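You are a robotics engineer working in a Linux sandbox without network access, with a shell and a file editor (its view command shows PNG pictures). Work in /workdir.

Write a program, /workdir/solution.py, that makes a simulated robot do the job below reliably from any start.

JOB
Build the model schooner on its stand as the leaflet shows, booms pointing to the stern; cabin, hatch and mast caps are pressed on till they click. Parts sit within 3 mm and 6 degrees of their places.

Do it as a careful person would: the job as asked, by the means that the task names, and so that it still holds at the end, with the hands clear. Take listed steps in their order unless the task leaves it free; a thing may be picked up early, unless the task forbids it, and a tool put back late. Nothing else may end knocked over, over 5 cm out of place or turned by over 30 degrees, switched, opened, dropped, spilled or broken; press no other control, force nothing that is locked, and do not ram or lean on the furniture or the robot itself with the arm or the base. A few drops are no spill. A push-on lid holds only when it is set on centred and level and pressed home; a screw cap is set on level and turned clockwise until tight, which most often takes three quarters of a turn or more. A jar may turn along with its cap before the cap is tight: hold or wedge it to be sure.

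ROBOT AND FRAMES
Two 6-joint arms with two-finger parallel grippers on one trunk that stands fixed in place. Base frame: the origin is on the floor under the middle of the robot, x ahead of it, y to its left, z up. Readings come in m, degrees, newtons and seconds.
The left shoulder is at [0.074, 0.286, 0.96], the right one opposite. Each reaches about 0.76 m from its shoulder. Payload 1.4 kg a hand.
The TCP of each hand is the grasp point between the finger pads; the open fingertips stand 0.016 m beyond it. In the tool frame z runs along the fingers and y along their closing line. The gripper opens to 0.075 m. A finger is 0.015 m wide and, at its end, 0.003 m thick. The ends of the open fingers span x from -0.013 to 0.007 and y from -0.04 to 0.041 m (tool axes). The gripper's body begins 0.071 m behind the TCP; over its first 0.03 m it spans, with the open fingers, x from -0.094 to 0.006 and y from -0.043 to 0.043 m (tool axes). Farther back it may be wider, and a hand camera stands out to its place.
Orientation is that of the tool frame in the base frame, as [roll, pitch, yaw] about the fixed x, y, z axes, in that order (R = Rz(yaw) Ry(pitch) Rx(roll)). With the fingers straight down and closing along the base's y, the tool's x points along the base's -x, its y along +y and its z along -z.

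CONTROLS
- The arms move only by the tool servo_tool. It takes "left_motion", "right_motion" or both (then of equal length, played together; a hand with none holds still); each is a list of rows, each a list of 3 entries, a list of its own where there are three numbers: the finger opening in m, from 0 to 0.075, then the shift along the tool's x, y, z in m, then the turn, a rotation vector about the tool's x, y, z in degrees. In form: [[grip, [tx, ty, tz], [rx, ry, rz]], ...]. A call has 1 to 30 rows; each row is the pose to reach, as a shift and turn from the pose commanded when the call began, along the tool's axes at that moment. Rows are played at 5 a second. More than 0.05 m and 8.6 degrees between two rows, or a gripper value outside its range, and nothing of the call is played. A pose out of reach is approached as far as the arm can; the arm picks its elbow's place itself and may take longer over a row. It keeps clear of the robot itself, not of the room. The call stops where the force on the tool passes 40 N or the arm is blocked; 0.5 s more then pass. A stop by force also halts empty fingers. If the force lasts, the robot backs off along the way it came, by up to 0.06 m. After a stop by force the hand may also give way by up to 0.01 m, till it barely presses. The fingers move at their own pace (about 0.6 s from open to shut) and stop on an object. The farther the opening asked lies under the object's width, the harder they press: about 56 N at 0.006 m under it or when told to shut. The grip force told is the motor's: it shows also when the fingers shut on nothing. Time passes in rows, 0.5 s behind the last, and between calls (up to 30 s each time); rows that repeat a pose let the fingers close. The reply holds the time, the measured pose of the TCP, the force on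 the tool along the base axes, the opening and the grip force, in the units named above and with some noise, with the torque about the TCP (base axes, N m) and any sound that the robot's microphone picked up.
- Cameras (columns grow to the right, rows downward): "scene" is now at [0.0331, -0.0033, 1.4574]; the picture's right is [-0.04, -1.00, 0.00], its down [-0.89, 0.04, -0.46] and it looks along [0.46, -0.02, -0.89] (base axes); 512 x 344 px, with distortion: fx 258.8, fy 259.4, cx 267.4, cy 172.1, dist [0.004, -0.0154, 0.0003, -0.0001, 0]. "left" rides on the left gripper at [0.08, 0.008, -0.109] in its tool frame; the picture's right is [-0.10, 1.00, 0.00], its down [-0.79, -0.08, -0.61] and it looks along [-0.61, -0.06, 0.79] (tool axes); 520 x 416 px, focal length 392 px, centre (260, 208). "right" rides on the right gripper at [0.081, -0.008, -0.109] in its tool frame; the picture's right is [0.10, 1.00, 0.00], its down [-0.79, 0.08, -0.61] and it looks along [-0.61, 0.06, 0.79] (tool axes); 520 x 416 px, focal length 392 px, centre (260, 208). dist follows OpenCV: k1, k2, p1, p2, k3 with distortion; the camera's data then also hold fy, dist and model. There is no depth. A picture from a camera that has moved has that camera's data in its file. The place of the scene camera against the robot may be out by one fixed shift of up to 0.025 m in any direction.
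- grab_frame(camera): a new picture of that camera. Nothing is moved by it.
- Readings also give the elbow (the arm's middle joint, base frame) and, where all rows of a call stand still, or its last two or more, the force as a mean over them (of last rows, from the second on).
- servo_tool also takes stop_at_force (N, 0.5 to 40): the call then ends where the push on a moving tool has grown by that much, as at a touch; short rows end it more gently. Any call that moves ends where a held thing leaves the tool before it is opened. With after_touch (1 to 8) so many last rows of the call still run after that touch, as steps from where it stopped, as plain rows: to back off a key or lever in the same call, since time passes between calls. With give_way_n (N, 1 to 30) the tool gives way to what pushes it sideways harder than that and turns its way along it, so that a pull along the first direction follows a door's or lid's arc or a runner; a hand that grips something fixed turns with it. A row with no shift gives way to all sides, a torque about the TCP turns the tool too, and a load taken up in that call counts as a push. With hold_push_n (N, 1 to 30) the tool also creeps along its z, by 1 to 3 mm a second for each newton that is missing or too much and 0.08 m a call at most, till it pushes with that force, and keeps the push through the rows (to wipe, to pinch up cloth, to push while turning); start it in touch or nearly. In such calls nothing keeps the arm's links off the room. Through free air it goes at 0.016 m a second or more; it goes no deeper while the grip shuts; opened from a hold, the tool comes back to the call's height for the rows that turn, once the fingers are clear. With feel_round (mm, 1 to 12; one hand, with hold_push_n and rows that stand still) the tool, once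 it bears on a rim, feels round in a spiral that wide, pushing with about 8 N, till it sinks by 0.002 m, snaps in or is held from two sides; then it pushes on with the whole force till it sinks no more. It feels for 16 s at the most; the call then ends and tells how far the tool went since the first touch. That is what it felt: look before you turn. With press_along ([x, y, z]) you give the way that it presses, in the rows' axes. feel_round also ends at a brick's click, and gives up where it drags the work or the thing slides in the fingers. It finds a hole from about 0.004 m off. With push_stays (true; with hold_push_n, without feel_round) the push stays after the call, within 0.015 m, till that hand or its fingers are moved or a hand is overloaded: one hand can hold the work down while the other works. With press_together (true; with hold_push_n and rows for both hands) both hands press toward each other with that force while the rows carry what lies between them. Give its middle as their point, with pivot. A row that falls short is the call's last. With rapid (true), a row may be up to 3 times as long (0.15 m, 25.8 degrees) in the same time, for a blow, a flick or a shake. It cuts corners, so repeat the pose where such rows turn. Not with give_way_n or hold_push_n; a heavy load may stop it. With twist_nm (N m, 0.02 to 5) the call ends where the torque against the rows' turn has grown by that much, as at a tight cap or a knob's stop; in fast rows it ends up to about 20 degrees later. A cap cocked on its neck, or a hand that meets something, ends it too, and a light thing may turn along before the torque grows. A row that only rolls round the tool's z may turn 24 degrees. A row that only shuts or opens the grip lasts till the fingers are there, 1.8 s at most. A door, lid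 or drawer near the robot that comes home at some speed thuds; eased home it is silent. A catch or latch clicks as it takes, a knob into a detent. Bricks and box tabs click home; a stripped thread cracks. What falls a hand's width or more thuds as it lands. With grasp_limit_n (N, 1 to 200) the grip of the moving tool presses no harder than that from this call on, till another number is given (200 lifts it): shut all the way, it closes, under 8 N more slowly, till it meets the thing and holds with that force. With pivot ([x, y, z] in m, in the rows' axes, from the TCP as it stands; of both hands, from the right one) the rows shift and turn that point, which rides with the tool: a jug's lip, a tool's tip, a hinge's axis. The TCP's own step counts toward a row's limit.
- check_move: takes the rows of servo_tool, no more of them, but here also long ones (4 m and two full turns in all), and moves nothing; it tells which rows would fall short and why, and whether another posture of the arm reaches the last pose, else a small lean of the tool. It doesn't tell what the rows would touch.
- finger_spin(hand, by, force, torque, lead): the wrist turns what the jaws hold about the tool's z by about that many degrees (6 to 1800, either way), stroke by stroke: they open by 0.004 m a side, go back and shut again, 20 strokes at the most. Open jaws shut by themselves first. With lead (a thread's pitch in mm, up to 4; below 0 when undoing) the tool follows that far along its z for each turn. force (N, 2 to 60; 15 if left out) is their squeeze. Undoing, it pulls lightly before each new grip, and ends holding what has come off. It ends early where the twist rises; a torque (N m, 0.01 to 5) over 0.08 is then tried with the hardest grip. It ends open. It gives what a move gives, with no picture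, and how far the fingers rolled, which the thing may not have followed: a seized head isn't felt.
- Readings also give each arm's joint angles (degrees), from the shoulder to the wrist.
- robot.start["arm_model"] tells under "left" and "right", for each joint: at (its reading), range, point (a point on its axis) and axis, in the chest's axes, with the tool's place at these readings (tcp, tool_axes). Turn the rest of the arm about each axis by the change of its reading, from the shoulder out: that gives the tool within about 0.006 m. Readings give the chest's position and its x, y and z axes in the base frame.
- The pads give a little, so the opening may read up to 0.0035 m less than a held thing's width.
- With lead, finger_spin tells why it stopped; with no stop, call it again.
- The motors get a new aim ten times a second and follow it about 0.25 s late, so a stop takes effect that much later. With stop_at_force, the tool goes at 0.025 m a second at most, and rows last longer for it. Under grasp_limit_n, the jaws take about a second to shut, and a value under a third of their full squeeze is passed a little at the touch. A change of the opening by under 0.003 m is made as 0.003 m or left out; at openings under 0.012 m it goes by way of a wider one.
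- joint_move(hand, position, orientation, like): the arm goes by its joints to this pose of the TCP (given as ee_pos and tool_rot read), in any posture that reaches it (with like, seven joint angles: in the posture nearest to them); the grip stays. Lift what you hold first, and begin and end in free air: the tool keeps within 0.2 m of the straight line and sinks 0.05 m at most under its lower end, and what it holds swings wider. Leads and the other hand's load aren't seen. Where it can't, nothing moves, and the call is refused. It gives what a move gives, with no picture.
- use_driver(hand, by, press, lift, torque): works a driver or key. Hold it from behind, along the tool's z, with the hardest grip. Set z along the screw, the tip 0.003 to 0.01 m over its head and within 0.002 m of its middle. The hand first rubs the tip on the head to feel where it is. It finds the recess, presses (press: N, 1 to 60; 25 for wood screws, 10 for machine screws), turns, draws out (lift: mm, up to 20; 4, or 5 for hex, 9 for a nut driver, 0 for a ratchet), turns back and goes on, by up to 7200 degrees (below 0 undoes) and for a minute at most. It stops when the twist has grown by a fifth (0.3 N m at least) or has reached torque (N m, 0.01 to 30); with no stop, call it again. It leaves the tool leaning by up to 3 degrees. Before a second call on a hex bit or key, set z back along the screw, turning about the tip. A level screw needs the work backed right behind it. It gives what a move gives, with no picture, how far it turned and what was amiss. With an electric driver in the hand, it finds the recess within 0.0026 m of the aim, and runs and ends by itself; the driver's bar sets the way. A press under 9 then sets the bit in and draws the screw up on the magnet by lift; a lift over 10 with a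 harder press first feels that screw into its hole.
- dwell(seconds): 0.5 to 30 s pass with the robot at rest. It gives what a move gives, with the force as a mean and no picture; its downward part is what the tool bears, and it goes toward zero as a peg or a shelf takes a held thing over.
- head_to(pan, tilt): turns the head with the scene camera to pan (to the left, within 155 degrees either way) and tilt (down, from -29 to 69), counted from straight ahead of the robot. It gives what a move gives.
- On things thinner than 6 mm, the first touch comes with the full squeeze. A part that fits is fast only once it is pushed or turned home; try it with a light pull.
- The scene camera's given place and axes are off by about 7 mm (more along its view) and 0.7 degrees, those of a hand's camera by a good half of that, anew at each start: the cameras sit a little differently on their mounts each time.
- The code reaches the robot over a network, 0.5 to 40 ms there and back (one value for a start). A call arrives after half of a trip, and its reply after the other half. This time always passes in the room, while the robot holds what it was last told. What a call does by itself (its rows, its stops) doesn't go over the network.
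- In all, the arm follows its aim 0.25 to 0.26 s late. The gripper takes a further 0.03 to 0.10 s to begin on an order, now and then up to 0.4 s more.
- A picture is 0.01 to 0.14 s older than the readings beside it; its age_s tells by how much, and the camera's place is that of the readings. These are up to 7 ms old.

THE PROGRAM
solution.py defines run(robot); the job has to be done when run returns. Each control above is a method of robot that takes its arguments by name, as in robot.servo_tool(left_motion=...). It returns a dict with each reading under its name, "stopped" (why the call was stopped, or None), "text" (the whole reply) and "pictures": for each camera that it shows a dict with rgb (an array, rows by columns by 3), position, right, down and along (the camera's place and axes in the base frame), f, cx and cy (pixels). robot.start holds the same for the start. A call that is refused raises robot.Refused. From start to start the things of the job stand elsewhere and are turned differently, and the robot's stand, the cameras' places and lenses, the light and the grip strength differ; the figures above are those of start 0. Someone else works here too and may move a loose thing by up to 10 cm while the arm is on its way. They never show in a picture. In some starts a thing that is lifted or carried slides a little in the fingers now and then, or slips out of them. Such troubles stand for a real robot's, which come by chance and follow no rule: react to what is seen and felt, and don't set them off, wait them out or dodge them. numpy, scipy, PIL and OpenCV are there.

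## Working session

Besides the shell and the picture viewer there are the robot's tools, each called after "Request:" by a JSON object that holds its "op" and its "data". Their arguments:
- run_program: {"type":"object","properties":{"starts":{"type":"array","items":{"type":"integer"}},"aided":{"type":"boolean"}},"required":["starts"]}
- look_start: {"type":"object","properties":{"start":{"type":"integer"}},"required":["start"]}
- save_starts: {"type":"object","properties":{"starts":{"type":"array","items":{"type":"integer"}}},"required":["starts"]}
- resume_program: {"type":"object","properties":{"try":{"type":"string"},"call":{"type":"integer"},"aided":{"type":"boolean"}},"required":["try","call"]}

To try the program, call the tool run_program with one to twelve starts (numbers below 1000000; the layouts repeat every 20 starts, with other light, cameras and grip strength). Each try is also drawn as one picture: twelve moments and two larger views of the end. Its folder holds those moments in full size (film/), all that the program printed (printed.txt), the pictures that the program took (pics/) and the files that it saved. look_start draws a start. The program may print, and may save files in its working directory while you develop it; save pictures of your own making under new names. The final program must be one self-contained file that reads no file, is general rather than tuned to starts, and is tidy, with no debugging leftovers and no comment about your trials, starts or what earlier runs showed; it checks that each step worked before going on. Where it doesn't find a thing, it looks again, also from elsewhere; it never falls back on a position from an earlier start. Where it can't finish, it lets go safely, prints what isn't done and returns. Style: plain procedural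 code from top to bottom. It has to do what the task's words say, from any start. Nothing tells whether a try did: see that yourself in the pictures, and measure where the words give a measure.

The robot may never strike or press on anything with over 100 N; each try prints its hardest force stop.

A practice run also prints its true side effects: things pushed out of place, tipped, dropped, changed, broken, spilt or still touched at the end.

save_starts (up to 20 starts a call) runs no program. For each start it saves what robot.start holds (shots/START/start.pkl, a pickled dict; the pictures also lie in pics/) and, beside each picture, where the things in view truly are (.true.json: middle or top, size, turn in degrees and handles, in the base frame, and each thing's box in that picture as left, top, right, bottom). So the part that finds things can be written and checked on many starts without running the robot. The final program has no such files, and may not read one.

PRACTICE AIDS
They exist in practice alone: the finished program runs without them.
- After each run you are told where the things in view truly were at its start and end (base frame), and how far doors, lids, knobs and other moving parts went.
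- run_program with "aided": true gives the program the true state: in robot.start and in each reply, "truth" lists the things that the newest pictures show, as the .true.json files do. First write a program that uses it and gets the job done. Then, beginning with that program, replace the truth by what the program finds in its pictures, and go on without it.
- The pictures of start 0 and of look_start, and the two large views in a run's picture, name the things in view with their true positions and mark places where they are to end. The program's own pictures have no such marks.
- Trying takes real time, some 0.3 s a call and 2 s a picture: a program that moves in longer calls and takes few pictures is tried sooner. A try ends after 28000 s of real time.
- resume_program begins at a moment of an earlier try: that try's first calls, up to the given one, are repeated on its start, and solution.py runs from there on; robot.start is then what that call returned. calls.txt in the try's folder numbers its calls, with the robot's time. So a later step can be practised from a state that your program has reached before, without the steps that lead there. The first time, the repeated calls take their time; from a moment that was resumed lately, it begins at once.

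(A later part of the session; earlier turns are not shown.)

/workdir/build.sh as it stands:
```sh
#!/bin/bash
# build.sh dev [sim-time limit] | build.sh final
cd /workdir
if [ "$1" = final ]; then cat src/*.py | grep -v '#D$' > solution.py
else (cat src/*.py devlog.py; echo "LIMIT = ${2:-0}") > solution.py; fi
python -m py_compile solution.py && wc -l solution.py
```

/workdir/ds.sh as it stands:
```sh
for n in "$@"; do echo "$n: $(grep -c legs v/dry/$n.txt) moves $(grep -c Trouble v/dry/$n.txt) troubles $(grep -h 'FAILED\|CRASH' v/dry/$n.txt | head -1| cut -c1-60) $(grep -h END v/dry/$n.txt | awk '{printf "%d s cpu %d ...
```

```bash
cd /workdir && cat src/g_find.py
```

```text
# ---------------------------------------------------------------- finding things

BIG = ("stand", "red plank", "blue plank", "yellow plank", "tray", "deck", "keel", "leaflet", "white plank")
FLAT = (*PLANKS, "tray", "stand")
FACING = ("tray", "leaflet")
LOOK_ALIKES = ("cask", "helm", "cap")


def plan_view(eye, pitch, area):
    """A view from this place straight down on an area of the table, with that much of it to a pixel."""
    view = Record(pose=frame(eye, np.diag([1, -1, -1])), focal=(eye[2] - TABLE) / pitch, blockers=[], pitch=pitch,
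                  centre=np.array([eye[0] - area[0, 0], area[1, 1] - eye[1]]) / pitch, size=(np.ptp(area, axis=0) / pitch).astype(int))
    view.places = on_level(view, np.dstack(np.meshgrid(*map(np.arange, view.size))), TABLE)
    return view


MAP = plan_view(Z * 1000, 2 * MM, np.array([(0.14, -0.72), (0.96, 0.72)]))


def paint(image, view, points, value):
    """Fills the outline of these points in an image of the view."""
    points = points[(points - view.pose[:3, 3]) @ view.pose[:3, 2] > 0.015]
    if len(points):
        cv2.fillConvexPoly(image, cv2.convexHull(project(view, points).round().astype(np.int32)), value)
    return image


def flat_tops():
    """The corners and the colour of each known top that a part may lie on, the lowest first."""
    tops = [(carry(pose_of(thing), thing.shape.solids[0].points), thing.shape.solids[0].colour) for thing in world.things if thing.name in FLAT]
    return sorted(tops, key=lambda top: top[0][:, 2].max())


def ground_map():
    heights = np.full(MAP.size[::-1], TABLE, np.float32)
    for corners, _ in flat_tops():
        paint(heights, MAP, corners, corners[:, 2].max())
    return np.dstack([MAP.places[..., :2], heights])


def coverage(view, places):
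    """How well a hand's view shows each of these places, from 0 to 1."""
    free = np.ones(view.size[::-1], np.float32)
    free[[0, -1]] = free[:, [0, -1]] = 0
    for shape, pose in view.blockers:
        for solid in shape.solids[any(shape is SHAPES[name] for name in FLAT):]:
            paint(free, view, carry(pose, solid.points if shape.solids[1:] else shape.cloud), 0)
    rays = view.pose[:3, 3] - places
    distance = lengths(rays)
    return (pixels_at(cv2.erode(free, np.ones((7, 7))), project(view, places))
            * np.clip((0.7 - distance) / 0.35, 0, 1) * np.clip((rays[..., 2] / distance - 0.35) / 0.35, 0, 1))


def colour_heat(views, name):
    """For each cell of the map, how much a spot of the part's colours stands out there in these views."""
    shape = SHAPES[name]
    colours = np.array([solid.colour for solid in shape.solids])[shape.skin[:, 6].astype(int)]
    colours = [colour for colour in set(colours) if np.mean(colours == colour) > 0.15]
    places = ground_map() + Z * (0.04 if name == "large gaff" else 0.009)
    under = [(cv2.dilate(paint(np.zeros(MAP.size[::-1]), MAP, corners, 3), np.ones((9, 9))), colour) for corners, colour in flat_tops()]
    total, ground, weight = np.zeros((3, *MAP.size[::-1]), np.float32)
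    for view in views:
        shown = coverage(view, places)
        cells = shown > 0
        pixels = pixels_at(view.image, project(view, places))[cells]
        own = sum(likeness(pixels, colour) for colour in colours)
        rest = likeness(pixels, "table") + likeness(pixels, "pale wood")
        for mask, colour in under:
            rest[mask[cells] > 0] += 3 * likeness(pixels[mask[cells] > 0], colour)
        total[cells] += shown[cells] * own / (own + rest + 0.02)
        ground[cells] += shown[cells] * rest / (own + rest + 0.02)
        weight += shown
    width = np.sort(np.ptp(shape.corners, axis=0))[1].clip(0, 0.03) / MAP.pitch
    spot, round_it, on_table = (cv2.GaussianBlur(values, (0, 0), blur) / (cv2.GaussianBlur(weight, (0, 0), blur) + 0.3)
                                for values, blur in ((total, 0.3 * width), (total, 1.5 * width), (ground, 12)))
    return (spot - round_it) * np.clip(2 * on_table, 0.3, 1)


def yaws_for(name, count):
    yaws = wrap(np.arange(count) * 2 * np.pi / count)
    return yaws[abs(yaws) < 40 * DEG] if name in FACING else yaws


def outline_heat(view, name):
    """For each cell of the map, how well a big thing that stands there, turned in the best way, goes with the view."""
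    pixels = project(view, MAP.places)
    area = np.vstack([MAP.places[((pixels > 0) & (pixels < view.size)).all(2)], view.pose[:3, 3]])[:, :2]
    shape, level = SHAPES[name], plan_view(view.pose[:3, 3], 3 * MM, np.array([area.min(0) - 0.03, area.max(0) + 0.03]))
    pixels = project(view, level.places)
    shown = cv2.erode(np.float32(((pixels > 0) & (pixels < view.size)).all(2)), np.ones((5, 5)))
    image, half = pixels_at(view.image, pixels), int(1.6 * shape.radius / level.pitch) + 2
    for other, pose in view.blockers:
        if other is not SHAPES["tray"] and other is not SHAPES["leaflet"]:
            paint(shown, level, carry(pose, other.solids[0].points), 0)
    field = np.dstack([*edge_field(image, 1.2), colour_share(image, shape.solids[0].colour)]) * cv2.erode(shown, np.ones((4, 4)))[..., None]
    field = np.pad(field, ((half, half), (half, half), (0, 0)))
    place = on_level(level, np.argwhere(shown).mean(0)[::-1], TABLE) if shown.any() else level.places[0, 0]
    wide, heat = Record(**vars(level) | dict(centre=level.centre + 1000, size=level.size + 2000)), 0
    for yaw in yaws_for(name, 90):
        pose, kernel = resting(name, turn(Z * yaw), place), np.zeros((2 * half + 1, 2 * half + 1, 4), np.float32)
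        edges, skin = visible_edges(shape, pose, wide), visible_skin(shape, pose, wide)[0]
        (u, v), (x, y) = (np.clip(p - project(wide, place) + half + 0.5, 0, 2 * half).astype(int).T for p in (edges.pixels, skin))
        a, b = edges.normals.T
        np.add.at(kernel[..., :3], (v, u), ([a * a - 0.3, 2 * a * b, b * b - 0.3] * edges.weights).T / (edges.weights.sum() + 1))
        np.add.at(kernel[..., 3], (y, x), 0.2 / max(len(skin), 1))
        heat = np.maximum(heat, cv2.matchTemplate(field, kernel, cv2.TM_CCORR))
    return pixels_at(np.pad(heat, 1), project(level, MAP.places) + 1)


def peaks_in(heat, count, apart):
    """The places of the highest peaks of a map."""
    places = []
    while len(places) < count and heat.max() > 0.04:
        places.append(MAP.places[tuple(peak_of(heat)[::-1])])
        cv2.circle(heat, peak_of(heat), int(apart / MAP.pitch), 0, -1)
    return places


def grounds_near(place, name):
    """The levels that a part may rest on at this place."""
    u, v = project(MAP, place).astype(int)
    return [TABLE] if name in BIG else np.unique(ground_map()[max(v - 4, 0):v + 5, max(u - 4, 0):u + 5, 2].round(3))


def likely_poses(view, name, place, within):
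    """The resting poses near a place whose edges and colours go best with the view."""
    shape, bare, found = SHAPES[name], Record(**vars(view) | dict(blockers=[])), []
    scale = view.focal / norm(view.pose[:3, 3] - place)
    reach, blur = int(within * scale) + 2, max(1.2, shape.radius * scale / 45)
    squares = windows(edge_field(view.image, blur), reach)
    shares = {colour: windows([colour_share(view.image, colour) - 0.4], reach) for colour in {solid.colour for solid in shape.solids}}
    for rest, ground in itertools.product(rests_of(name), grounds_near(place, name)):
        count = 1 if name in ROUND and abs(rest[2, 2]) > 0.999 else int(np.clip(2 * shape.radius * scale / blur, 24, 72))
        merits, poses = [], []
        for yaw in yaws_for(name, count):
            pose = resting(name, turn(Z * yaw) @ rest, np.array([*place[:2], ground]))
            edges, (pixels, colours) = visible_edges(shape, pose, bare), visible_skin(shape, pose, bare)
            skip, middle = 1 + len(pixels) // 50, carry(pose, shape.centre)
            (u, v), colours = pixels[::skip].round().astype(int).T, colours[::skip]
            scores = edge_scores(squares, edges) - 0.12 * edges.weights.sum() + 0.2 * skip * sum(
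                shares[colour][v[colours == colour], u[colours == colour]].sum((0, 1)) for colour in set(colours))
            merits.append(scores.max())
            poses.append(shifted(pose, on_level(view, project(view, middle) + peak_of(scores) - reach, middle[2]) - middle))
        tops = np.flatnonzero((merits >= np.roll(merits, 1)) & (merits >= np.roll(merits, -1)))
        found += [(merits[k], poses[k]) for k in sorted(tops, key=merits.__getitem__)[-2:]]
    return [pose for _, pose in sorted(found, key=lambda each: -each[0])[:8]]


def sunk_by(points, things):
    """How deep these points are in the things or in the table."""
    return -min([points[:, 2].min() - TABLE] + [clearance(shape, carry(inverse(pose), points)).min() for shape, pose in placed(things)])


def is_taken(name, pose):
    """Whether a known thing is in this place already."""
    core = carry(pose, (SHAPES[name].skin[:, :3] + SHAPES[name].centre) / 2)
    return sunk_by(core, [thing for thing in world.things if name in BIG or thing.name not in FLAT]) > MM


def sightings(view, name, place, within):
    """Fits of a thing of this name near a place, the best first."""
    shape, doubt = SHAPES[name], spread((3, 3, 1 + 9 * (view.camera is world.head)), (0.7, 0.7, 6))
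    fits = [rate(fit_shape(shape, pose, view, doubt, (3, 2, 2)), shape, view) for pose in likely_poses(view, name, place, within)]
    return sorted(fits, key=lambda fit: -fit.merit)


def end_for_end(name, pose):
    """Poses in which a plank covers about the same ground the other way round."""
    shape = SHAPES[name]
    return [pose @ frame(X * (2 * shape.centre[0] - share * shape.radius), turn(Z * np.pi)) for share in (0.1, 0.18, 0.26, 0.34) if name in PLANKS]


def lies_otherwise(view, thing):
    """Whether a loose part suits the view clearly better the other way round or with another side up."""
    if not is_loose(thing) or thing.socket or thing not in view.fits:
        return False
    shape, pose, view = thing.shape, pose_of(thing), aim_view(view, [thing])
    fits = [rate(fit_shape(shape, other, view, spread((4, 4, 1), (0.7, 0.7, 6)), (8, 4, 2)), shape, view) for other in end_for_end(thing.name, pose)]
    fits = [view.fits[thing], *(fits or sightings(view, thing.name, middle_of(thing), 0.015))]
    same = [fit.merit for fit in fits if min(norm(step_between(fit.pose @ spin, pose)[3:]) for spin in spins_of(thing.name)) < 35 * DEG]
    return any(fit.merit > 1.1 * max([0, *same]) + 5 for fit in fits)


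def candidates(views, name, wanted):
    """Fits of what looks most like a thing of this name in the wanted cells of the map, the best first."""
    fits, shape, radius = [], SHAPES[name], SHAPES[name].radius
    for view in views:
        view.blockers = view.robot + placed(world.things)
    if name in BIG:
        for view in views:
            for place in peaks_in(outline_heat(view, name) * wanted, 3, 0.04):
                fits += sightings(view, name, place, 0.012)[:1]
    else:
        for place in peaks_in(colour_heat(views, name) * wanted, 6, np.clip(1.3 * radius, 0.015, 0.03)):
            shown = {view: coverage(view, place[None, None] + Z * 0.02).item() for view in views}
            seen = [fit for view in sorted(views, key=shown.get)[-2:] if shown[view] > 0.3 * max(shown.values())
                    for fit in sightings(view, name, place, 0.008 + 0.5 * radius)[:1]]
            if seen:
                fits.append(max(seen, key=lambda fit: fit.merit))
                fits[-1].score = np.mean([fit.score for fit in seen]) - 0.1 * (len(seen) < 2)
    for place in tray_stations(name):
        seen = [rate(fit_shape(shape, pose_of(place), view, spread(1.5, 2), (3, 2, 2)), shape, view) for view in views]
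        fits += sorted((fit for fit in seen if fit.count > 20 and fit.score > 0.7), key=lambda fit: fit.score)[-1:]
    return sorted((fit for fit in fits if fit.score > 0.45 and not is_taken(name, fit.pose)), key=lambda fit: -fit.score)


def joint_fit(name, pose, views, leaning):
    """The pose near this one that suits all the views; a leaning thing may be tilted and raised."""
    shape, slack = SHAPES[name], spread(0.5, 0.5)
    doubt, guess = spread((3, 3, 4 if leaning else 0.5), (12, 12, 8) if leaning else (1.5, 1.5, 8)), pose
    for reaches in ((5, 3), (3, 2)):
        parts = [evidence(fit_shape(shape, pose, view, doubt, reaches), pose, slack) for view in views]
        information = np.linalg.inv(doubt) + sum(part[0] for part in parts)
        pose = nudged(pose, np.linalg.solve(information, sum(part[1] for part in parts) + np.linalg.solve(doubt, step_between(pose, guess))))
    fits = [rate(fit_shape(shape, pose, view, slack, (2,)), shape, view) for view in views]
    support, score, merit, count = np.mean([(fit.support, fit.score, fit.merit, fit.count) for fit in fits], 0)
    unlikely = 0.04 * leaning + 25 * max(0, sunk_by(carry(pose, shape.cloud), world.things) - 1.2 * MM) * (not socket_at(name, pose))
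    return Record(name=name, pose=pose, doubt=np.linalg.inv(information) + slack, support=support, score=score, merit=merit - unlikely * count)


def inspect(name, pose):
    """Looks closely, from two sides, at what seems to be a thing in this pose, and takes note of what it is."""
    probe, views = Record(shape=SHAPES[name], local=pose, parent=None), []
    middle = middle_of(probe)
    for _ in range(2):
        arm = go_to_see([probe], middle, 0.18 + 1.2 * probe.shape.radius, [view.pose[:3, 3] for view in views], placed([probe]))
        views += [look(arm)] if arm else []
    names = [other for other in (LOOK_ALIKES if name in LOOK_ALIKES else [name]) if is_missing(other)]
    fits = [joint_fit(other, fit.pose, views, leaning) for other in names for view in views
            for fit in sightings(view, other, middle, 0.015)[:5] for leaning in (False, True)[:1 + (other not in FACING + ("stand",))]]
    fits += [joint_fit(name, other, views, False) for other in ([pose] if socket_at(name, pose) else end_for_end(name, pose)) if views]
    fits = sorted((fit for fit in fits if not is_taken(fit.name, fit.pose)), key=lambda fit: -fit.merit)
    say_fits(name, pose, fits, views)  #D
    lenience = 0.04 * min(world.sought.count(name) + (name == "helm"), 3)
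    if fits and fits[0].score > 0.6 - lenience and fits[0].support > 0.33 - 0.6 * lenience:
        back = inverse(views[-1].pose)
        thing = add_thing(fits[0].name, back @ fits[0].pose, both(back[:3, :3]) @ fits[0].doubt @ both(back[:3, :3]).T, views[-1].camera)
        attach(thing, None)
        thing.socket, thing.confirmed = socket_at(thing.name, pose_of(thing)), True


def socket_at(name, pose):
    return next((place for place in tray_stations(name) if norm(pose_of(place)[:3, 3] - pose[:3, 3]) < 0.004 and pose[2, 2] > 0.95), None)


def is_missing(name):
    return len(named(name)) < 1 + (name in ROUND)


def survey(wanted, most):
    """Pictures from the hands that together show the wanted cells of the map."""
    places, need, views = ground_map()[::12, ::12], wanted[::12, ::12].astype(float), []
    for arm in world.arms.values():
        reachable = lengths(places - arm.parent.local[:3, 3]) < 0.8
        own, postures = need * reachable * (places[..., 1] * SIDE[arm.name] > -0.08), []
        while not load_of(arm) and len(postures) < most and own.sum() > 0.08 * wanted[::12, ::12].sum() / most + 1:
            targets = world.random.choice(places.reshape(-1, 3), 30, p=own.ravel() / own.sum())
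            options = [q for target in targets for q in itertools.islice(view_postures(arm, target, 0.37, 40, 40), 2)]
            posture = first_free(arm, sorted(options, key=lambda q: -(coverage(view_from(arm, q), places) * own).sum()))
            if posture is None:
                break
            left = 1 - 0.8 * coverage(view_from(arm, posture), places)
            own, need, postures = own * left, need * left, postures + [posture]
        while postures:
            arm.opening = OPEN
            travel(arm, postures.pop(span(np.array(postures), arm.q).argmin()))
            views.append(look(arm))
            say("survey", None, views[-1])  #D
    return views


def cells_near(things, distance):
    """The cells of the map within that distance of the area that these things span."""
    inside = paint(np.zeros(MAP.size[::-1], np.uint8), MAP, np.vstack([carry(pose, shape.corners) for shape, pose in placed(things)]), 1)
    return cv2.distanceTransform(1 - inside, cv2.DIST_L2, 5) * MAP.pitch <= distance


def find(names, views, wanted):
    """Finds the missing things of these names among what the views show of the wanted cells."""
    for name in names:
        for fit in candidates(views, name, wanted) if views and is_missing(name) else ():
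            if is_missing(name) and not is_taken(name, fit.pose):
                inspect(name, fit.pose)
```

```bash
cd /workdir && ./ds.sh 1 2 4 7 11 12 14 15 16 17 19 13; grep -h "Trouble" v/dry/{1,2,4,7,11,12,14,15,16,17,19,13}.txt | sort | uniq -c | sort -rn | head -20; grep -h "CRASH\|Warning" v/dry/{1,2,4,7,11,12,14,15,16,17,19,13}.txt | head
```

```text
1: 27 moves 2 troubles  883 s cpu 55 fitted 19
2: 21 moves 1 troubles  764 s cpu 62 fitted 19
4: 28 moves 6 troubles  964 s cpu 122 fitted 19
7: 22 moves 1 troubles  787 s cpu 64 fitted 19
11: 25 moves 1 troubles  825 s cpu 62 fitted 19
12: 24 moves 1 troubles  836 s cpu 46 fitted 19
14: 23 moves 0 troubles  784 s cpu 41 fitted 19
15: 24 moves 1 troubles  819 s cpu 51 fitted 19
16: 26 moves 2 troubles  888 s cpu 56 fitted 19
17: 24 moves 1 troubles  838 s cpu 51 fitted 19
19: 24 moves 0 troubles  820 s cpu 47 fitted 19
13: 27 moves 2 troubles  919 s cpu 65 fitted 19
      7 Trouble: there is no way to move the white plank
      5 Trouble: there is no way to move the helm
      3 Trouble: there is no way to move the bowsprit
      2 Trouble: there is no way to move the jib
      1 Trouble: there is no way to move the hatch
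```

```bash
cd /workdir && cat src/i_work.py
```

```text
# ---------------------------------------------------------------- picking up and putting down

def shove_of(thing):
    """The slip of a thing that has been pushed over the table; in a socket it can only be raised or turned."""
    if thing.socket:
        return thing, spread((0.2, 0.2, 6), (1, 1, 0.3) if thing.name in PLANKS else (1.5, 1.5, 22 if "gaff" in thing.name else 10))
    return thing, spread((6, 6, 0.1), (0.1, 0.1, 3 if thing.name in BIG else 10)), frame(middle_of(thing))


def slide_of(thing):
    """The slip of a held thing between the pads."""
    return thing, spread((4, 0.4, 4), (1, 6, 1)), pose_of(thing.parent) @ frame(Z * 0.008)


def lose_track(thing):
    """A thing that the fingers have upset has to be looked for; a small one may lie with another side up now."""
    thing.misses, thing.upset = 2, thing.name not in BIG and not thing.socket


def widest_opening(arm, thing, tool, width):
    """The widest opening with which the hand is about as free as with the least one, and its way out; or None."""
    obstacles, options = obstacles_for(arm, [thing], PARKED), []
    for slack in (SLACK, 0.014, 0.024):
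        found = examine(arm, thing.shape, pose_of(thing), tool, width, 0, obstacles, -0.5 * MM, slack)
        if found:
            options.append((min(found.room, 0.003) + 0.03 * slack, slack, (min(OPEN, width + slack), found.out)))
    return max(options)[2] if options else None


def shun(thing, grip):
    """Makes grips like this one less welcome from now on."""
    grips = grips_of(thing.name)
    grips.costs += 1.0 * (abs((grips.poses - grip)[:, :3] * (1, 1, 1, 25)).max((1, 2)) < 0.3)


def hover_over(thing, plan):
    """Brings the open fingers before a thing and makes sure that it is there. Returns their way out."""
    arm, seen = plan.arm, thing.confirmed
    for stage in range(3):
        tool = pose_of(thing) @ plan.spin @ plan.grip
        room = widest_opening(arm, thing, tool, plan.width)
        if not room:
            raise Trouble("no room for the fingers at the " + thing.name)
        arm.opening, out = room
        if stage == 2:
            break
        if stage == 0 or norm(step_between(pose_of(arm), shifted(tool, out))[:3]) > 0.012:
            travel(arm, joints_or_trouble(arm, shifted(tool, out)))
        if stage == 1:
            run_in(arm, shifted(tool, out - unit(out) * 0.01), unit(out) * 0.01)
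        view = look(arm, shove_of(thing))
        say("hover", thing, view)  #D
        seen = shows(view, thing) or (seen and not lacks(view, thing))
    if lies_otherwise(view, thing):
        thing.upset = True
        raise Trouble("the %s doesn't lie as it seemed to" % thing.name)
    thing.confirmed, thing.misses = False, 2 * (not seen)
    if not seen:
        raise Trouble("the %s isn't where it was" % thing.name)
    return out


def note_grip(arm, thing, plan):
    """The part rides on the hand now, centred between the pads and turned as they press it."""
    tool, thing.local = pose_of(arm), thing.local @ plan.spin
    attach(thing, arm)
    if not plan.lines.any():
        loosen(thing, spread((2, 2, 0.5), (3, 3, 15)), frame(middle_of(thing)))
    loosen(thing, spread((0.4, 3, 0.4), (3, 1.5, 3)), tool @ frame(Z * 0.008))
    pose, across = pose_of(thing), tool[:3, 1]
    contact = carry(pose @ plan.grip, Z * 0.008)
    rows = [(*across, *np.cross(contact - pose[:3, 3], across), (tool[:3, 3] - contact) @ across)] / np.array(0.2 * MM)
    lines = [(0, 0, 0, *np.cross(line, across), -line @ across) for line in pose[:3, :3].T[plan.lines]]
    rows = np.vstack([rows, np.reshape(lines, (-1, 7)) / ((2 if thing.name in PLANKS else 0.8) * DEG)])
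    learn(thing, arm, rows[:, :6].T @ rows[:, :6], rows[:, :6].T @ rows[:, 6])
    thing.width, thing.pinched, thing.out = plan.width, arm.width, plan.out


def grasp(thing, plan):
    """Shuts the fingers on a thing and checks that they hold it. Returns the way that they came in."""
    arm = plan.arm
    park(other_arm(arm))
    out = hover_over(thing, plan)
    tool = pose_of(thing) @ plan.spin @ plan.grip
    for _ in range(3):
        glide(arm, shifted(tool, unit(out) * 0.009), 0.006)
        q = glide(arm, tool, 0.003)
        log("  grip miss", step_between(pose_of(arm), tool)[:3] * 1000)  #D
        miss = norm(step_between(pose_of(arm), tool)[:3])
        if not 1.3 * MM < miss < 0.01:
            break
        note_trim(arm, q)
    opening = arm.opening
    if miss < 0.01:
        set_opening(arm, 0)
    log("  width", round(arm.width * 1000, 1), "of", round(plan.width * 1000, 1), "moved", step_between(tool, pose_of(arm))[:3] * 1000)  #D
    leeway_in_width = 3 * MM + plan.width * (0.15 if thing.name in PLANKS else 0 if plan.lines.any() else 0.7)
    if arm.opening or abs(arm.width + 1.5 * MM - plan.width) > leeway_in_width or arm.width < 0.2 * plan.width - MM:
        set_opening(arm, opening)
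        glide(arm, shifted(tool, out))
        lose_track(thing)
        raise Trouble("the fingers missed the " + thing.name)
    note_grip(arm, thing, plan)
    return out


def lift(thing, out=Z * HOVER):
    """Takes a held thing straight up, out of its socket or off its ground; at the end of the arm's reach by the way that the hand came."""
    arm, socket = thing.parent, thing.socket
    rise = Z * (HOVER + (socket.depth - max(0, height_over(thing, socket)) if socket else 0))
    goal = shifted(pose_of(arm), rise if socket or reach(arm, shifted(pose_of(arm), rise)) is not None else 0.7 * out)
    for force in (0, 2, 5, 10):
        glide(arm, goal, 0.004, Z * force)
        if pose_of(arm)[2, 3] > goal[2, 3] - 0.007:
            thing.socket = None
            return
    let_go(thing, socket)
    raise Trouble("the %s doesn't come free" % thing.name)


def pick_up(thing, plan):
    """Grips and lifts a thing, and counts the failures in a row."""
    try:
        lift(thing, grasp(thing, plan))
    except Trouble:
        shun(thing, plan.grip)
        world.failures += 1
        raise
    world.failures, thing.clicked = 0, False


def has_slipped(thing):
    return thing.parent.width < min(thing.pinched - 2 * MM, 0.75 * thing.pinched) or thing.misses >= 4


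def check_hold(thing):
    if has_slipped(thing):
        raise Trouble("the %s has slipped out of the fingers" % thing.name)


def settle(thing, place):
    """The part is taken to be down in its socket, with no more than the play that it has there."""
    place = place.rest or place
    yaw = heading((inverse(pose_of(place)) @ pose_of(thing))[:3, 0]) * (thing.name not in (*PLANKS, *ROUND))
    lean = 1.2 if thing.name in ("mast", "jib") else 0.2 if thing.name in PLANKS else 0.7
    swing = 0.01 if thing.name in ROUND else 0.25 if thing.name in PLANKS else 2
    reset(thing, place.parent, place.local @ frame(axes=turn(Z * yaw)), spread(0.25, (lean, lean, swing)))
    thing.socket, thing.upset = place, False


def let_go(thing, socket):
    """Takes the strain off the arm, opens the fingers and draws them away."""
    arm = thing.parent
    arm.trim = np.zeros(6)
    play(arm, [arm.q] * 2)
    tool, thing.socket = pose_of(arm), socket
    attach(thing, socket and socket.parent)
    opening, out = widest_opening(arm, thing, tool, thing.width) or (min(OPEN, thing.width + SLACK), thing.out)
    set_opening(arm, opening)
    if socket:
        settle(thing, socket)
    else:
        loosen(thing, spread(1.0, 2))
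    glide(arm, shifted(tool, out), 0.006)
    arm.opening = min(OPEN, opening + 0.012)


def tool_for(thing, place, height):
    """The tool's pose with the held part that high over a station."""
    pose = pose_of(place)
    return shifted(pose, (pose[:3, 2] if place.depth else Z) * height) @ inverse(thing.local)


def bring_over(thing, place, height):
    """Carries a held part to that height over a station and sees how it sits in the fingers."""
    arm = thing.parent
    park(other_arm(arm))
    travel(arm, joints_or_trouble(arm, tool_for(thing, place, height)))
    view = look(arm, *ship_slips(), slide_of(thing))
    say("over", thing, view, place.parent or thing)  #D
    check_hold(thing)
    if room_at(arm, tool_for(thing, place, 0), thing.width, obstacles_for(arm)) < -1.5 * MM:
        raise Trouble("the %s doesn't go there as it is held" % thing.name)


def put_down(thing, place):
    arm = thing.parent
    bring_over(thing, place, HOVER)
    run_in(arm, tool_for(thing, place, 0.007), Z * 0.008)
    for below in (1.5, 4):
        glide(arm, tool_for(thing, place, -below * MM), 0.002)
        if step_between(pose_of(place), pose_of(thing))[2] < 0.5 * MM:
            break
    log("  put", step_between(pose_of(place), pose_of(thing)) * (1000, 1000, 1000, 57, 57, 57))  #D
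    let_go(thing, None)
    reset(thing, None, shifted(pose_of(place.rest or place), step_between(pose_of(place), pose_of(thing))[:3] * (1, 1, 0)), spread((2, 2, 0.3), (0.5, 0.5, 3)))
    view = look(arm, shove_of(thing))
    say("put down", thing, view)  #D
    if not shows(view, thing):
        lose_track(thing)


# ---------------------------------------------------------------- fitting

def entry_points(thing):
    """Where a part first meets its seat, in its own frame."""
    return np.array([(0, 0, thing.shape.corners[:, 2].min())] + [(STERN_PIN * MM, 0, 0)] * (thing.name in PLANKS))


def offsets_from(thing, place):
    return carry(inverse(pose_of(place)) @ pose_of(thing), entry_points(thing)) - entry_points(thing)


def height_over(thing, place):
    return offsets_from(thing, place)[:, 2].max()


def beside(thing, place):
    """How far a part's entry is from its station's line."""
    return lengths(offsets_from(thing, place)[:, :2]).max()


def slide(thing, place, height, pace, force=0.0):
    """Moves a held part along its station's line to that height, pushing down with that force."""
    arm, start = thing.parent, height_over(thing, place)
    heights = np.linspace(start, height, math.ceil(abs(height - start) / pace) + 1)[1:]
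    play(arm, [joints_for(arm.parent.local, tool_for(thing, place, each)) for each in (*heights, height)], -Z * force)


def ship_slips():
    """How the ship may have changed: the stand may have been pushed, a mast may lean over and a gaff may swing round."""
    return ([shove_of(stand) for stand in named("stand")]
            + [(mast, spread(0.05, (3, 3, 0.05)), pose_of(mast) @ MAST_PIVOT) for mast in world.fitted.values() if mast.name == "mast"]
            + [(gaff, spread(0.05, (0.5, 0.5, 8))) for gaff in world.fitted.values() if "gaff" in gaff.name])


def is_on_a_mast(place):
    return place.parent in named("mast")


def watch(thing, place, eyes):
    """Sees where a held part and its seat are; either may have moved, which the first eye that sees it tells best."""
    views = []
    for eye in eyes:
        views.append(look(eye, *ship_slips(), *[slide_of(thing)] * (not any(shows(view, thing) for view in views))))
    for view in views: say(view.camera.parent.name, thing, view, place.parent)  #D
    log("  seen", offsets_from(thing, place).ravel() * 1000 - [0, 0, place.depth * 1000] * len(entry_points(thing)))  #D
    check_hold(thing)
    if named("stand")[0].misses >= 3:
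        raise Trouble("the stand isn't where it was")


def sight_in(thing, place, earlier):
    """Sees afresh, with the other hand from two new sides, how a held part stands over its station. Returns the arms that see them."""
    arm, eyes = thing.parent, []
    avoid = bodies_along(arm, tool_for(thing, place, 0), (0, thing.out, Z * (place.depth + HOVER)), arm.width)
    target = carry(pose_of(thing), entry_points(thing).mean(0) - Z * 0.002)
    loosen(thing, spread(0.7, 0.7))
    loosen(place.parent, spread(0.02, (0.7, 0.7, 0.02)) if is_on_a_mast(place) else spread((0.1, 0.1, 0.01), (0.01, 0.01, 0.1)))
    for _ in range(2):
        watcher = go_to_see([thing, place.parent], target, 0.2, earlier[-1:], avoid, [other_arm(arm)])
        if watcher:
            eyes = [watcher]
            watch(thing, place, eyes)
            earlier.append(pose_of(watcher.camera)[:3, 3])
    return eyes + [arm]


def line_up(thing, place, eyes):
    """Holds a part just over its station, as well in line as the arm can."""
    arm = thing.parent
    for _ in range(3):
        for _ in range(2):
            run_in(arm, tool_for(thing, place, place.depth + 0.006), Z * 0.009)
            log("  run in", round(beside(thing, place) * 1000, 1), round((height_over(thing, place) - place.depth) * 1000, 1))  #D
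            if beside(thing, place) < 0.6 * MM:
                break
        before = tool_for(thing, place, place.depth)
        if eyes:
            watch(thing, place, eyes)
        if norm(step_between(before, tool_for(thing, place, place.depth))[:3]) < 0.8 * MM and beside(thing, place) < 1.0 * MM:
            break


def note_entry(thing, place):
    """A part that has gone in is on its station's line."""
    pose, axes = pose_of(thing), pose_of(place)[:3, :2].T
    rows = np.array([(*axis, *np.cross(pose[:3, :3] @ point, axis), -off) for point, offsets in zip(entry_points(thing), offsets_from(thing, place))
                     for axis, off in zip(axes, offsets)]) / ((2 if is_on_a_mast(place) else 0.5) * MM)
    loosen(thing, spread((0.7, 0.7, 0.1), 0.3))
    learn(thing, place.parent, rows[:, :6].T @ rows[:, :6], rows[:, :6].T @ rows[:, 6])


def enter(thing, place):
    """Pecks at the hole or pin with a held part, where it is seen and round that place, till it goes in. Returns the arms that see it."""
    earlier, eyes = [pose_of(thing.parent.camera)[:3, 3]], []
    for attempt in range(12):
        radius, angle = 0.6 * MM * attempt ** 0.5 * (attempt % 4 > 0), 2.4 * attempt
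        trial = Record(**vars(place))
        trial.local = place.local @ frame(turn(Z * angle) @ X * radius, turn(Z * radius * world.random.normal() * 6 * (thing.name in PLANKS)))
        if attempt % 4 == 0 or is_on_a_mast(place):
            run_in(thing.parent, tool_for(thing, place, place.depth + 0.008), Z * 0.009)
            eyes = sight_in(thing, place, earlier)
        line_up(thing, trial, eyes if attempt % 4 == 0 else [])
        thing.socket = place
        for force in (0, 2.5):
            slide(thing, trial, place.depth - 0.009, 0.0015, force)
            log("  peck", attempt, force, offsets_from(thing, place).ravel() * 1000 - [0, 0, place.depth * 1000] * len(entry_points(thing)))  #D
            if height_over(thing, place) < place.depth - 0.005:
                break
        watch(thing, place, eyes)
        if thing.clicked or (height_over(thing, place) < place.depth - 0.0045 and beside(thing, place) < 0.005):
            note_entry(thing, place)
            return eyes
        lift(thing)
    thing.upset = thing.name in PLANKS or thing.shape.radius < 0.045 or place.parent.name == "tray"
    raise NoRoute("the %s doesn't go in as it is held" % thing.name)


def push_home(thing, place):
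    """Slides a held part that has entered down to its seat, with more force where it sticks."""
    stuck = 0
    while stuck < 3:
        height = height_over(thing, place)
        slide(thing, place, max(height - 0.025, -2 * MM), 0.004 if height > 0.03 else 0.002, 1.0 + 3 * stuck)
        log("  down", stuck, offsets_from(thing, place).ravel() * 1000)  #D
        if height_over(thing, place) < (0.3 + stuck) * MM:
            break
        stuck = stuck + 1 if height_over(thing, place) > height - 0.004 else 0
    if height_over(thing, place) > 0.014:
        raise Trouble("the %s sticks on its way down" % thing.name)


def press(arm, thing):
    """Presses the fingertips down where they are, harder and harder, till the part clicks."""
    q, arm.trim, last = arm.q, np.zeros(6), 0
    for force in (7, 11, 15, 19, 23, 27, 31):
        if not thing.clicked:
            play(arm, [q] * 4, -np.outer(np.linspace(last, force, 4), Z))
            log("  press", force, step_between(tool_at(arm, q), pose_of(arm))[:3] * 1000, world.robot.log[-1]["reply"][arm.name + "_force"])  #D
            last = force
    play(arm, [arm.q] * 4, -np.outer(np.linspace(0.7 * last, 0, 4), Z))


def rake_mast(thing, place, angle):
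    """If a held part is on a mast, leans that toward the stern by this angle and to neither side."""
    if is_on_a_mast(place):
        mast, height = place.parent, height_over(thing, place)
        raked = mast.socket.local @ MAST_PIVOT @ frame(axes=turn(-Y * angle)) @ inverse(MAST_PIVOT)
        reset(mast, mast.parent, raked, spread(0.25, (1, 1, 0.01)))
        glide(thing.parent, tool_for(thing, place, max(height, 0)), 0.002)


def seat_and_let_go(thing, place):
    """Pushes a held part home, till it clicks if it has to. A mast has play in its hole and is left leaning as its sail pulls it."""
    rake_mast(thing, place, 0)
    push_home(thing, place)
    if thing.name in CLICKING and not thing.clicked and height_over(thing, place) < 0.006:
        press(thing.parent, thing)
    rake_mast(thing, place, 3 * DEG)
    let_go(thing, place)


def error_of(thing, place):
    """How far a part is from its station: the distance of its middle, and its turn."""
    middle = frame(thing.shape.centre)
    error = step_between(pose_of(as_turned(thing, place)) @ middle, pose_of(thing) @ middle)
    return norm(error[:3]), norm(error[3:5] if thing.name in ROUND else error[3:])


def as_turned(thing, place):
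    """Of the station's turns that are all the same to a part, the one nearest to how the part is turned."""
    spin = min(spins_of(thing.name), key=lambda spin: norm(step_between(pose_of(place) @ spin, pose_of(thing))[3:]))
    return Record(**vars(place) | dict(local=place.local @ spin))


def is_in_line(thing, place):
    """Whether a part is in or on its station already, so that pushing and turning it will do."""
    return (thing.socket is not None and beside(thing, place) < 0.005 and height_over(thing, place) < place.depth - 0.003
            and error_of(thing, place)[1] < (70 if "gaff" in thing.name else 25) * DEG)


def transfer(thing, stations):
    """Moves a part to a final one of these stations, if need be by way of others. Returns the arms that saw it arrive."""
    for _ in range(5):
        held = thing.parent in world.arms.values()
        plan = route_to(thing, stations)
        if not plan:
            raise NoRoute("there is no way to move the " + thing.name)
        log(thing.name, plan.arm.name, "legs", sum(not each.rest for each in plan.way), "lean" * bool(plan.to.rest), "value", round(plan.value, 1), "width", round(plan.width * 1000, 1), "tilt", round(np.degrees(np.arccos(-(pose_of(thing) @ plan.spin @ plan.grip)[2, 2]))), "to", pose_of(plan.to)[:3, 3] * 1000)  #D
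        stations, final = stations + [each for each in plan.way if each not in stations], plan.to.final
        if not held:
            pick_up(thing, plan)
            view = look(plan.arm, slide_of(thing))
            say("lifted", thing, view)  #D
            check_hold(thing)
            grip, plan = plan.grip, plan_route(thing, [station(pose_of(thing)), Record(**vars(plan.to) | dict(final=True))], 1)
            if not plan:
                shun(thing, grip)
                continue
        thing.out, eyes = plan.out, [plan.arm]
        if plan.to.depth:
            bring_over(thing, plan.to, plan.to.depth + HOVER)
            eyes = enter(thing, plan.to)
            seat_and_let_go(thing, plan.to)
        else:
            put_down(thing, plan.to)
        if final:
            return eyes
        if thing.misses >= 2:
            break
    raise Trouble("the %s hasn't got to its place" % thing.name)


def adjust(thing, place):
    """Takes hold of a part that is in line with its seat and pushes and turns it home."""
    plan = plan_route(thing, [station(pose_of(thing)), station(place.local, place.parent, final=True)], 1)
    if not plan:
        raise Trouble("the %s can't be gripped where it sits" % thing.name)
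    log("adjust", thing.name, plan.arm.name, np.array(error_of(thing, place)) * (1000, 57))  #D
    grasp(thing, plan)
    place = as_turned(thing, place)
    glide(plan.arm, tool_for(thing, place, max(0, height_over(thing, place)) + MM), 0.003)
    seat_and_let_go(thing, place)
    return [plan.arm]


def touch(thing, plan, action):
    """Sets the shut fingertips on a thing, lets them act there and takes them away."""
    if not plan:
        raise Trouble("the fingertips can't get at the " + thing.name)
    arm, grip = plan[0], inverse(pose_of(thing)) @ plan[1]
    park(other_arm(arm))
    arm.opening = 0.03
    travel(arm, joints_or_trouble(arm, shifted(plan[1], way_off(plan[1]))))
    view = look(arm, *(ship_slips() if thing.socket else [shove_of(thing)]))
    say("touch", thing, view)  #D
    if lacks(view, thing) and not thing.socket:
        thing.misses = 2
        raise Trouble("the %s isn't where it was" % thing.name)
    set_opening(arm, 0)
    for _ in range(2):
        run_in(arm, shifted(pose_of(thing) @ grip, Z * 0.005), Z * 0.006)
    glide(arm, shifted(pose_of(thing) @ grip, -Z * 0.003), 0.002)
    log("  touched", step_between(pose_of(thing) @ grip, pose_of(arm))[:3] * 1000)  #D
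    try:
        action(arm)
    finally:
        glide(arm, shifted(pose_of(arm), way_off(pose_of(arm))), 0.006)
        arm.opening = 0.03
    return [arm]


def press_on(thing):
    return touch(thing, plan_press(thing), lambda arm: press(arm, thing))


def drag(thing, shift, plan):
    """Slides a thing over the table: a plank with the fingertips lightly pressed on it, anything else from behind."""
    def pull(arm):
        start, force = pose_of(arm), 3 * (thing.name in PLANKS)
        glide(arm, start, push=-Z * force)
        glide(arm, shifted(start, shift), 0.004, (unit(shift) / 2 - Z) * force)
        log("  dragged", step_between(start, pose_of(arm))[:3] * 1000, shift * 1000)  #D
        thing.local = shifted(thing.local, step_between(start, pose_of(arm))[:3] * (1, 1, 0))
        loosen(*shove_of(thing))

    touch(thing, plan, pull)
    lose_track(thing)
```

```bash
cd /workdir && rm -rf src_v8 && cp -r src src_v8 && ./build.sh dev 4800 && df -h /workdir | tail -1 && free -m | head -2
```

```text
3129 solution.py
/dev/vda        252G  8.8G   73G  11% /
               total        used        free      shared  buff/cache   available
Mem:            3984         376        3205          13         666        3607
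```

Request:
{"op": "run_program", "data": {"starts": [241,242,244,247,251,252,254,255,256,257,259], "aided": false}}

```text
start 241: the program ran to its end; ended at 2459 s after 1249 calls; force stops 0; side effects: none; picture: runs/020_start241/film.png
truly, at the start (base frame, m): model stand middle [0.546, -0.09, 0.794], turned 80.0 degrees; black keel middle [0.296, -0.14, 0.746], turned 74.0 degrees; red hull plank middle [0.409, -0.214, 0.746], turned -96.0 degrees; white hull plank middle [0.66, 0.26, 0.746], turned -107.0 degrees; yellow hull plank middle [0.536, 0.208, 0.746], turned -86.0 degrees; blue hull plank middle [0.406, 0.2, 0.746], turned -93.0 degrees; model deck middle [0.301, 0.192, 0.745], turned -90.0 degrees; model helm middle [0.332, -0.299, 0.747], turned 44.0 degrees; model cask middle [0.285, -0.314, 0.747], turned 133.0 degrees; model cask middle [0.614, -0.35, 0.753], turned 40.0 degrees; jib sail middle [0.55, -0.496, 0.815], turned -92.0 degrees; model mast middle [0.555, -0.361, 0.817], turned -92.0 degrees; large gaff sail middle [0.464, -0.384, 0.817], turned -116.0 degrees; small gaff sail middle [0.486, -0.491, 0.813], turned -92.0 degrees; model cabin middle [0.289, -0.166, 0.761], turned -150.0 degrees; cargo hatch middle [0.261, -0.513, 0.754], turned -176.0 degrees
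truly, at the end (base frame, m): model stand middle [0.486, -0.047, 0.794], turned -82.0 degrees; black keel middle [0.485, -0.042, 0.774], turned -82.0 degrees; red hull plank middle [0.485, -0.046, 0.786], turned -82.0 degrees; white hull plank middle [0.486, -0.049, 0.798], turned -82.0 degrees; yellow hull plank middle [0.486, -0.05, 0.81], turned -82.0 degrees; blue hull plank middle [0.487, -0.052, 0.822], turned -82.0 degrees; model deck middle [0.487, -0.052, 0.833], turned -81.0 degrees; model helm middle [0.469, 0.063, 0.844], turned -82.0 degrees; model cask middle [0.485, -0.119, 0.842], turned 151.0 degrees; model cask middle [0.509, -0.115, 0.842], turned 64.0 degrees; model bowsprit middle [0.509, -0.184, 0.838], turned -77.0 degrees; jib sail middle [0.502, -0.153, 0.889], turned -84.0 degrees; model mast middle [0.48, -0.012, 0.892], turned -36.0 degrees; model mast middle [0.491, -0.087, 0.892], turned -38.0 degrees; large gaff sail middle [0.472, 0.031, 0.916], turned -80.0 degrees; small gaff sail middle [0.485, -0.059, 0.913], turned -80.0 degrees
f [-0.2  0.2  0.3 -0.2 -0.3  1. ]
2426 FITTED small gaff
2433   #443 ship deck 0.55/0.77/101 s7 n18
2437   #444 ship deck 0.73/1.03/133 s2 n19
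2443   slipped bowsprit None 0.94 1.0 [ 0.   0.  -0.1  0.8  1.2  1.5]
2443   #445 check bowspr 0.69/1.00/130 s3 deck 0.67/0.93/85 s2 n14
2450   #446 check bowspr 0.79/1.09/122 s2 deck 0.79/1.03/45 s1 n11 bad white 
2450   seat bowsprit [-0.  -0.4  0.4 -0.1 -1.4  4.2]
The schooner is built.
END clock 2459.1 pics 446 calls 1250 real 5635 cpu 476 fitted 19
................................................................................................................................................................................................................................................................................................................................................................................................................................................................................................................................................................................................................................................................................................................................................................................................................................................................................................................................................................................................................................................................................................................................................................................................................................................................................................................................................................................................................................................................................................................................................................................................................................................................................................................................................................................................................................................................................................................................................................................................................................................................................

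start 242: the program ran to its end; ended at 2083 s after 1049 calls; force stops 0; side effects: none; picture: runs/020_start242/film.png
truly, at the start (base frame, m): model stand middle [0.55, -0.032, 0.794], turned -76.0 degrees; black keel middle [0.318, -0.044, 0.746], turned -93.0 degrees; red hull plank middle [0.391, -0.06, 0.746], turned 78.0 degrees; yellow hull plank middle [0.557, 0.314, 0.746], turned -94.0 degrees; blue hull plank middle [0.451, 0.319, 0.746], turned -93.0 degrees; model deck middle [0.335, 0.34, 0.745], turned -93.0 degrees; model cask middle [0.454, 0.001, 0.753], turned -50.0 degrees; model cask middle [0.493, -0.475, 0.753], turned -162.0 degrees; model bowsprit middle [0.478, -0.212, 0.746], turned -50.0 degrees; jib sail middle [0.555, -0.416, 0.815], turned -94.0 degrees; model mast middle [0.564, -0.281, 0.817], turned -94.0 degrees; model mast middle [0.561, -0.336, 0.817], turned -94.0 degrees; large gaff sail middle [0.53, -0.324, 0.817], turned -95.0 degrees; small gaff sail middle [0.491, -0.408, 0.813], turned -94.0 degrees; model cabin middle [0.332, -0.348, 0.773], turned 94.0 degrees; cargo hatch middle [0.277, -0.459, 0.756], turned 174.0 degrees
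truly, at the end (base frame, m): model stand middle [0.49, 0.028, 0.794], turned -95.0 degrees; black keel middle [0.49, 0.033, 0.774], turned -96.0 degrees; red hull plank middle [0.49, 0.03, 0.786], turned -96.0 degrees; white hull plank middle [0.489, 0.027, 0.798], turned -95.0 degrees; yellow hull plank middle [0.489, 0.025, 0.81], turned -95.0 degrees; blue hull plank middle [0.489, 0.022, 0.822], turned -96.0 degrees; model deck middle [0.489, 0.022, 0.833], turned -96.0 degrees; model helm middle [0.501, 0.138, 0.844], turned -97.0 degrees; model cask middle [0.494, -0.044, 0.842], turned -14.0 degrees; model cask middle [0.47, -0.042, 0.842], turned -75.0 degrees; model bowsprit middle [0.476, -0.111, 0.838], turned -91.0 degrees; jib sail middle [0.478, -0.079, 0.889], turned -99.0 degrees; model mast middle [0.486, -0.013, 0.892], turned -111.0 degrees; model mast middle [0.493, 0.063, 0.892], turned -141.0 degrees; large gaff sail middle [0.499, 0.106, 0.916], turned -98.0 degrees; small gaff sail middle [0.488, 0.016, 0.913], turned -94.0 degrees
nap
2058   press 23 [ -3.3  -4.3 -11.7] [1.2, -0.3, 21.6]
2066   #361 check cap 0.60/0.89/56 s4 mast 0.86/1.00/13 s3 n7
2066   slipped cap None 0.72 0.8 [ 0.1  0.   0.7 -0.8  0.7  0.8]
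2066   #362 check cap 0.48/0.80/44 s5 mast unseen n9
2066   seat cap [ 0.3 -0.1  1.2  0.7  0.9  0.7]
2066 FITTED fore cap
2070   #363 ship deck 0.82/1.10/127 s2 n20
2075   #364 ship deck 0.72/1.05/128 s7 n18 bad white  red pl
The schooner is built.
END clock 2082.6 pics 364 calls 1050 real 4842 cpu 436 fitted 19
................................................................................................................................................................................................................................................................................................................................................................................................................................................................................................................................................................................................................................................................................................................................................................................................................................................................................................................................................................................................................................................................................................................................................................................................................................................................................................................................................................................................................................................................................................................................................................................................................................................................................................................................................................................................................................................................................................................................................................................................................................................................................

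start 244: the program ran to its end; ended at 2347 s after 1179 calls; force stops 0; side effects: none; picture: runs/020_start244/film.png
truly, at the start (base frame, m): model stand middle [0.605, -0.064, 0.794], turned 25.0 degrees; black keel middle [0.325, -0.075, 0.746], turned -89.0 degrees; red hull plank middle [0.387, -0.054, 0.746], turned -85.0 degrees; white hull plank middle [0.632, 0.312, 0.746], turned 108.0 degrees; yellow hull plank middle [0.523, 0.256, 0.746], turned -89.0 degrees; blue hull plank middle [0.444, 0.246, 0.746], turned -88.0 degrees; model deck middle [0.358, 0.236, 0.745], turned -93.0 degrees; model helm middle [0.717, -0.364, 0.747], turned 52.0 degrees; model cask middle [0.554, -0.24, 0.753], turned -37.0 degrees; model cask middle [0.472, -0.086, 0.753], turned -130.0 degrees; model bowsprit middle [0.395, -0.254, 0.746], turned -2.0 degrees; jib sail middle [0.613, -0.426, 0.815], turned -89.0 degrees; model mast middle [0.611, -0.29, 0.817], turned -89.0 degrees; model mast middle [0.612, -0.345, 0.817], turned -89.0 degrees; large gaff sail middle [0.53, -0.318, 0.817], turned -84.0 degrees; small gaff sail middle [0.548, -0.423, 0.813], turned -89.0 degrees
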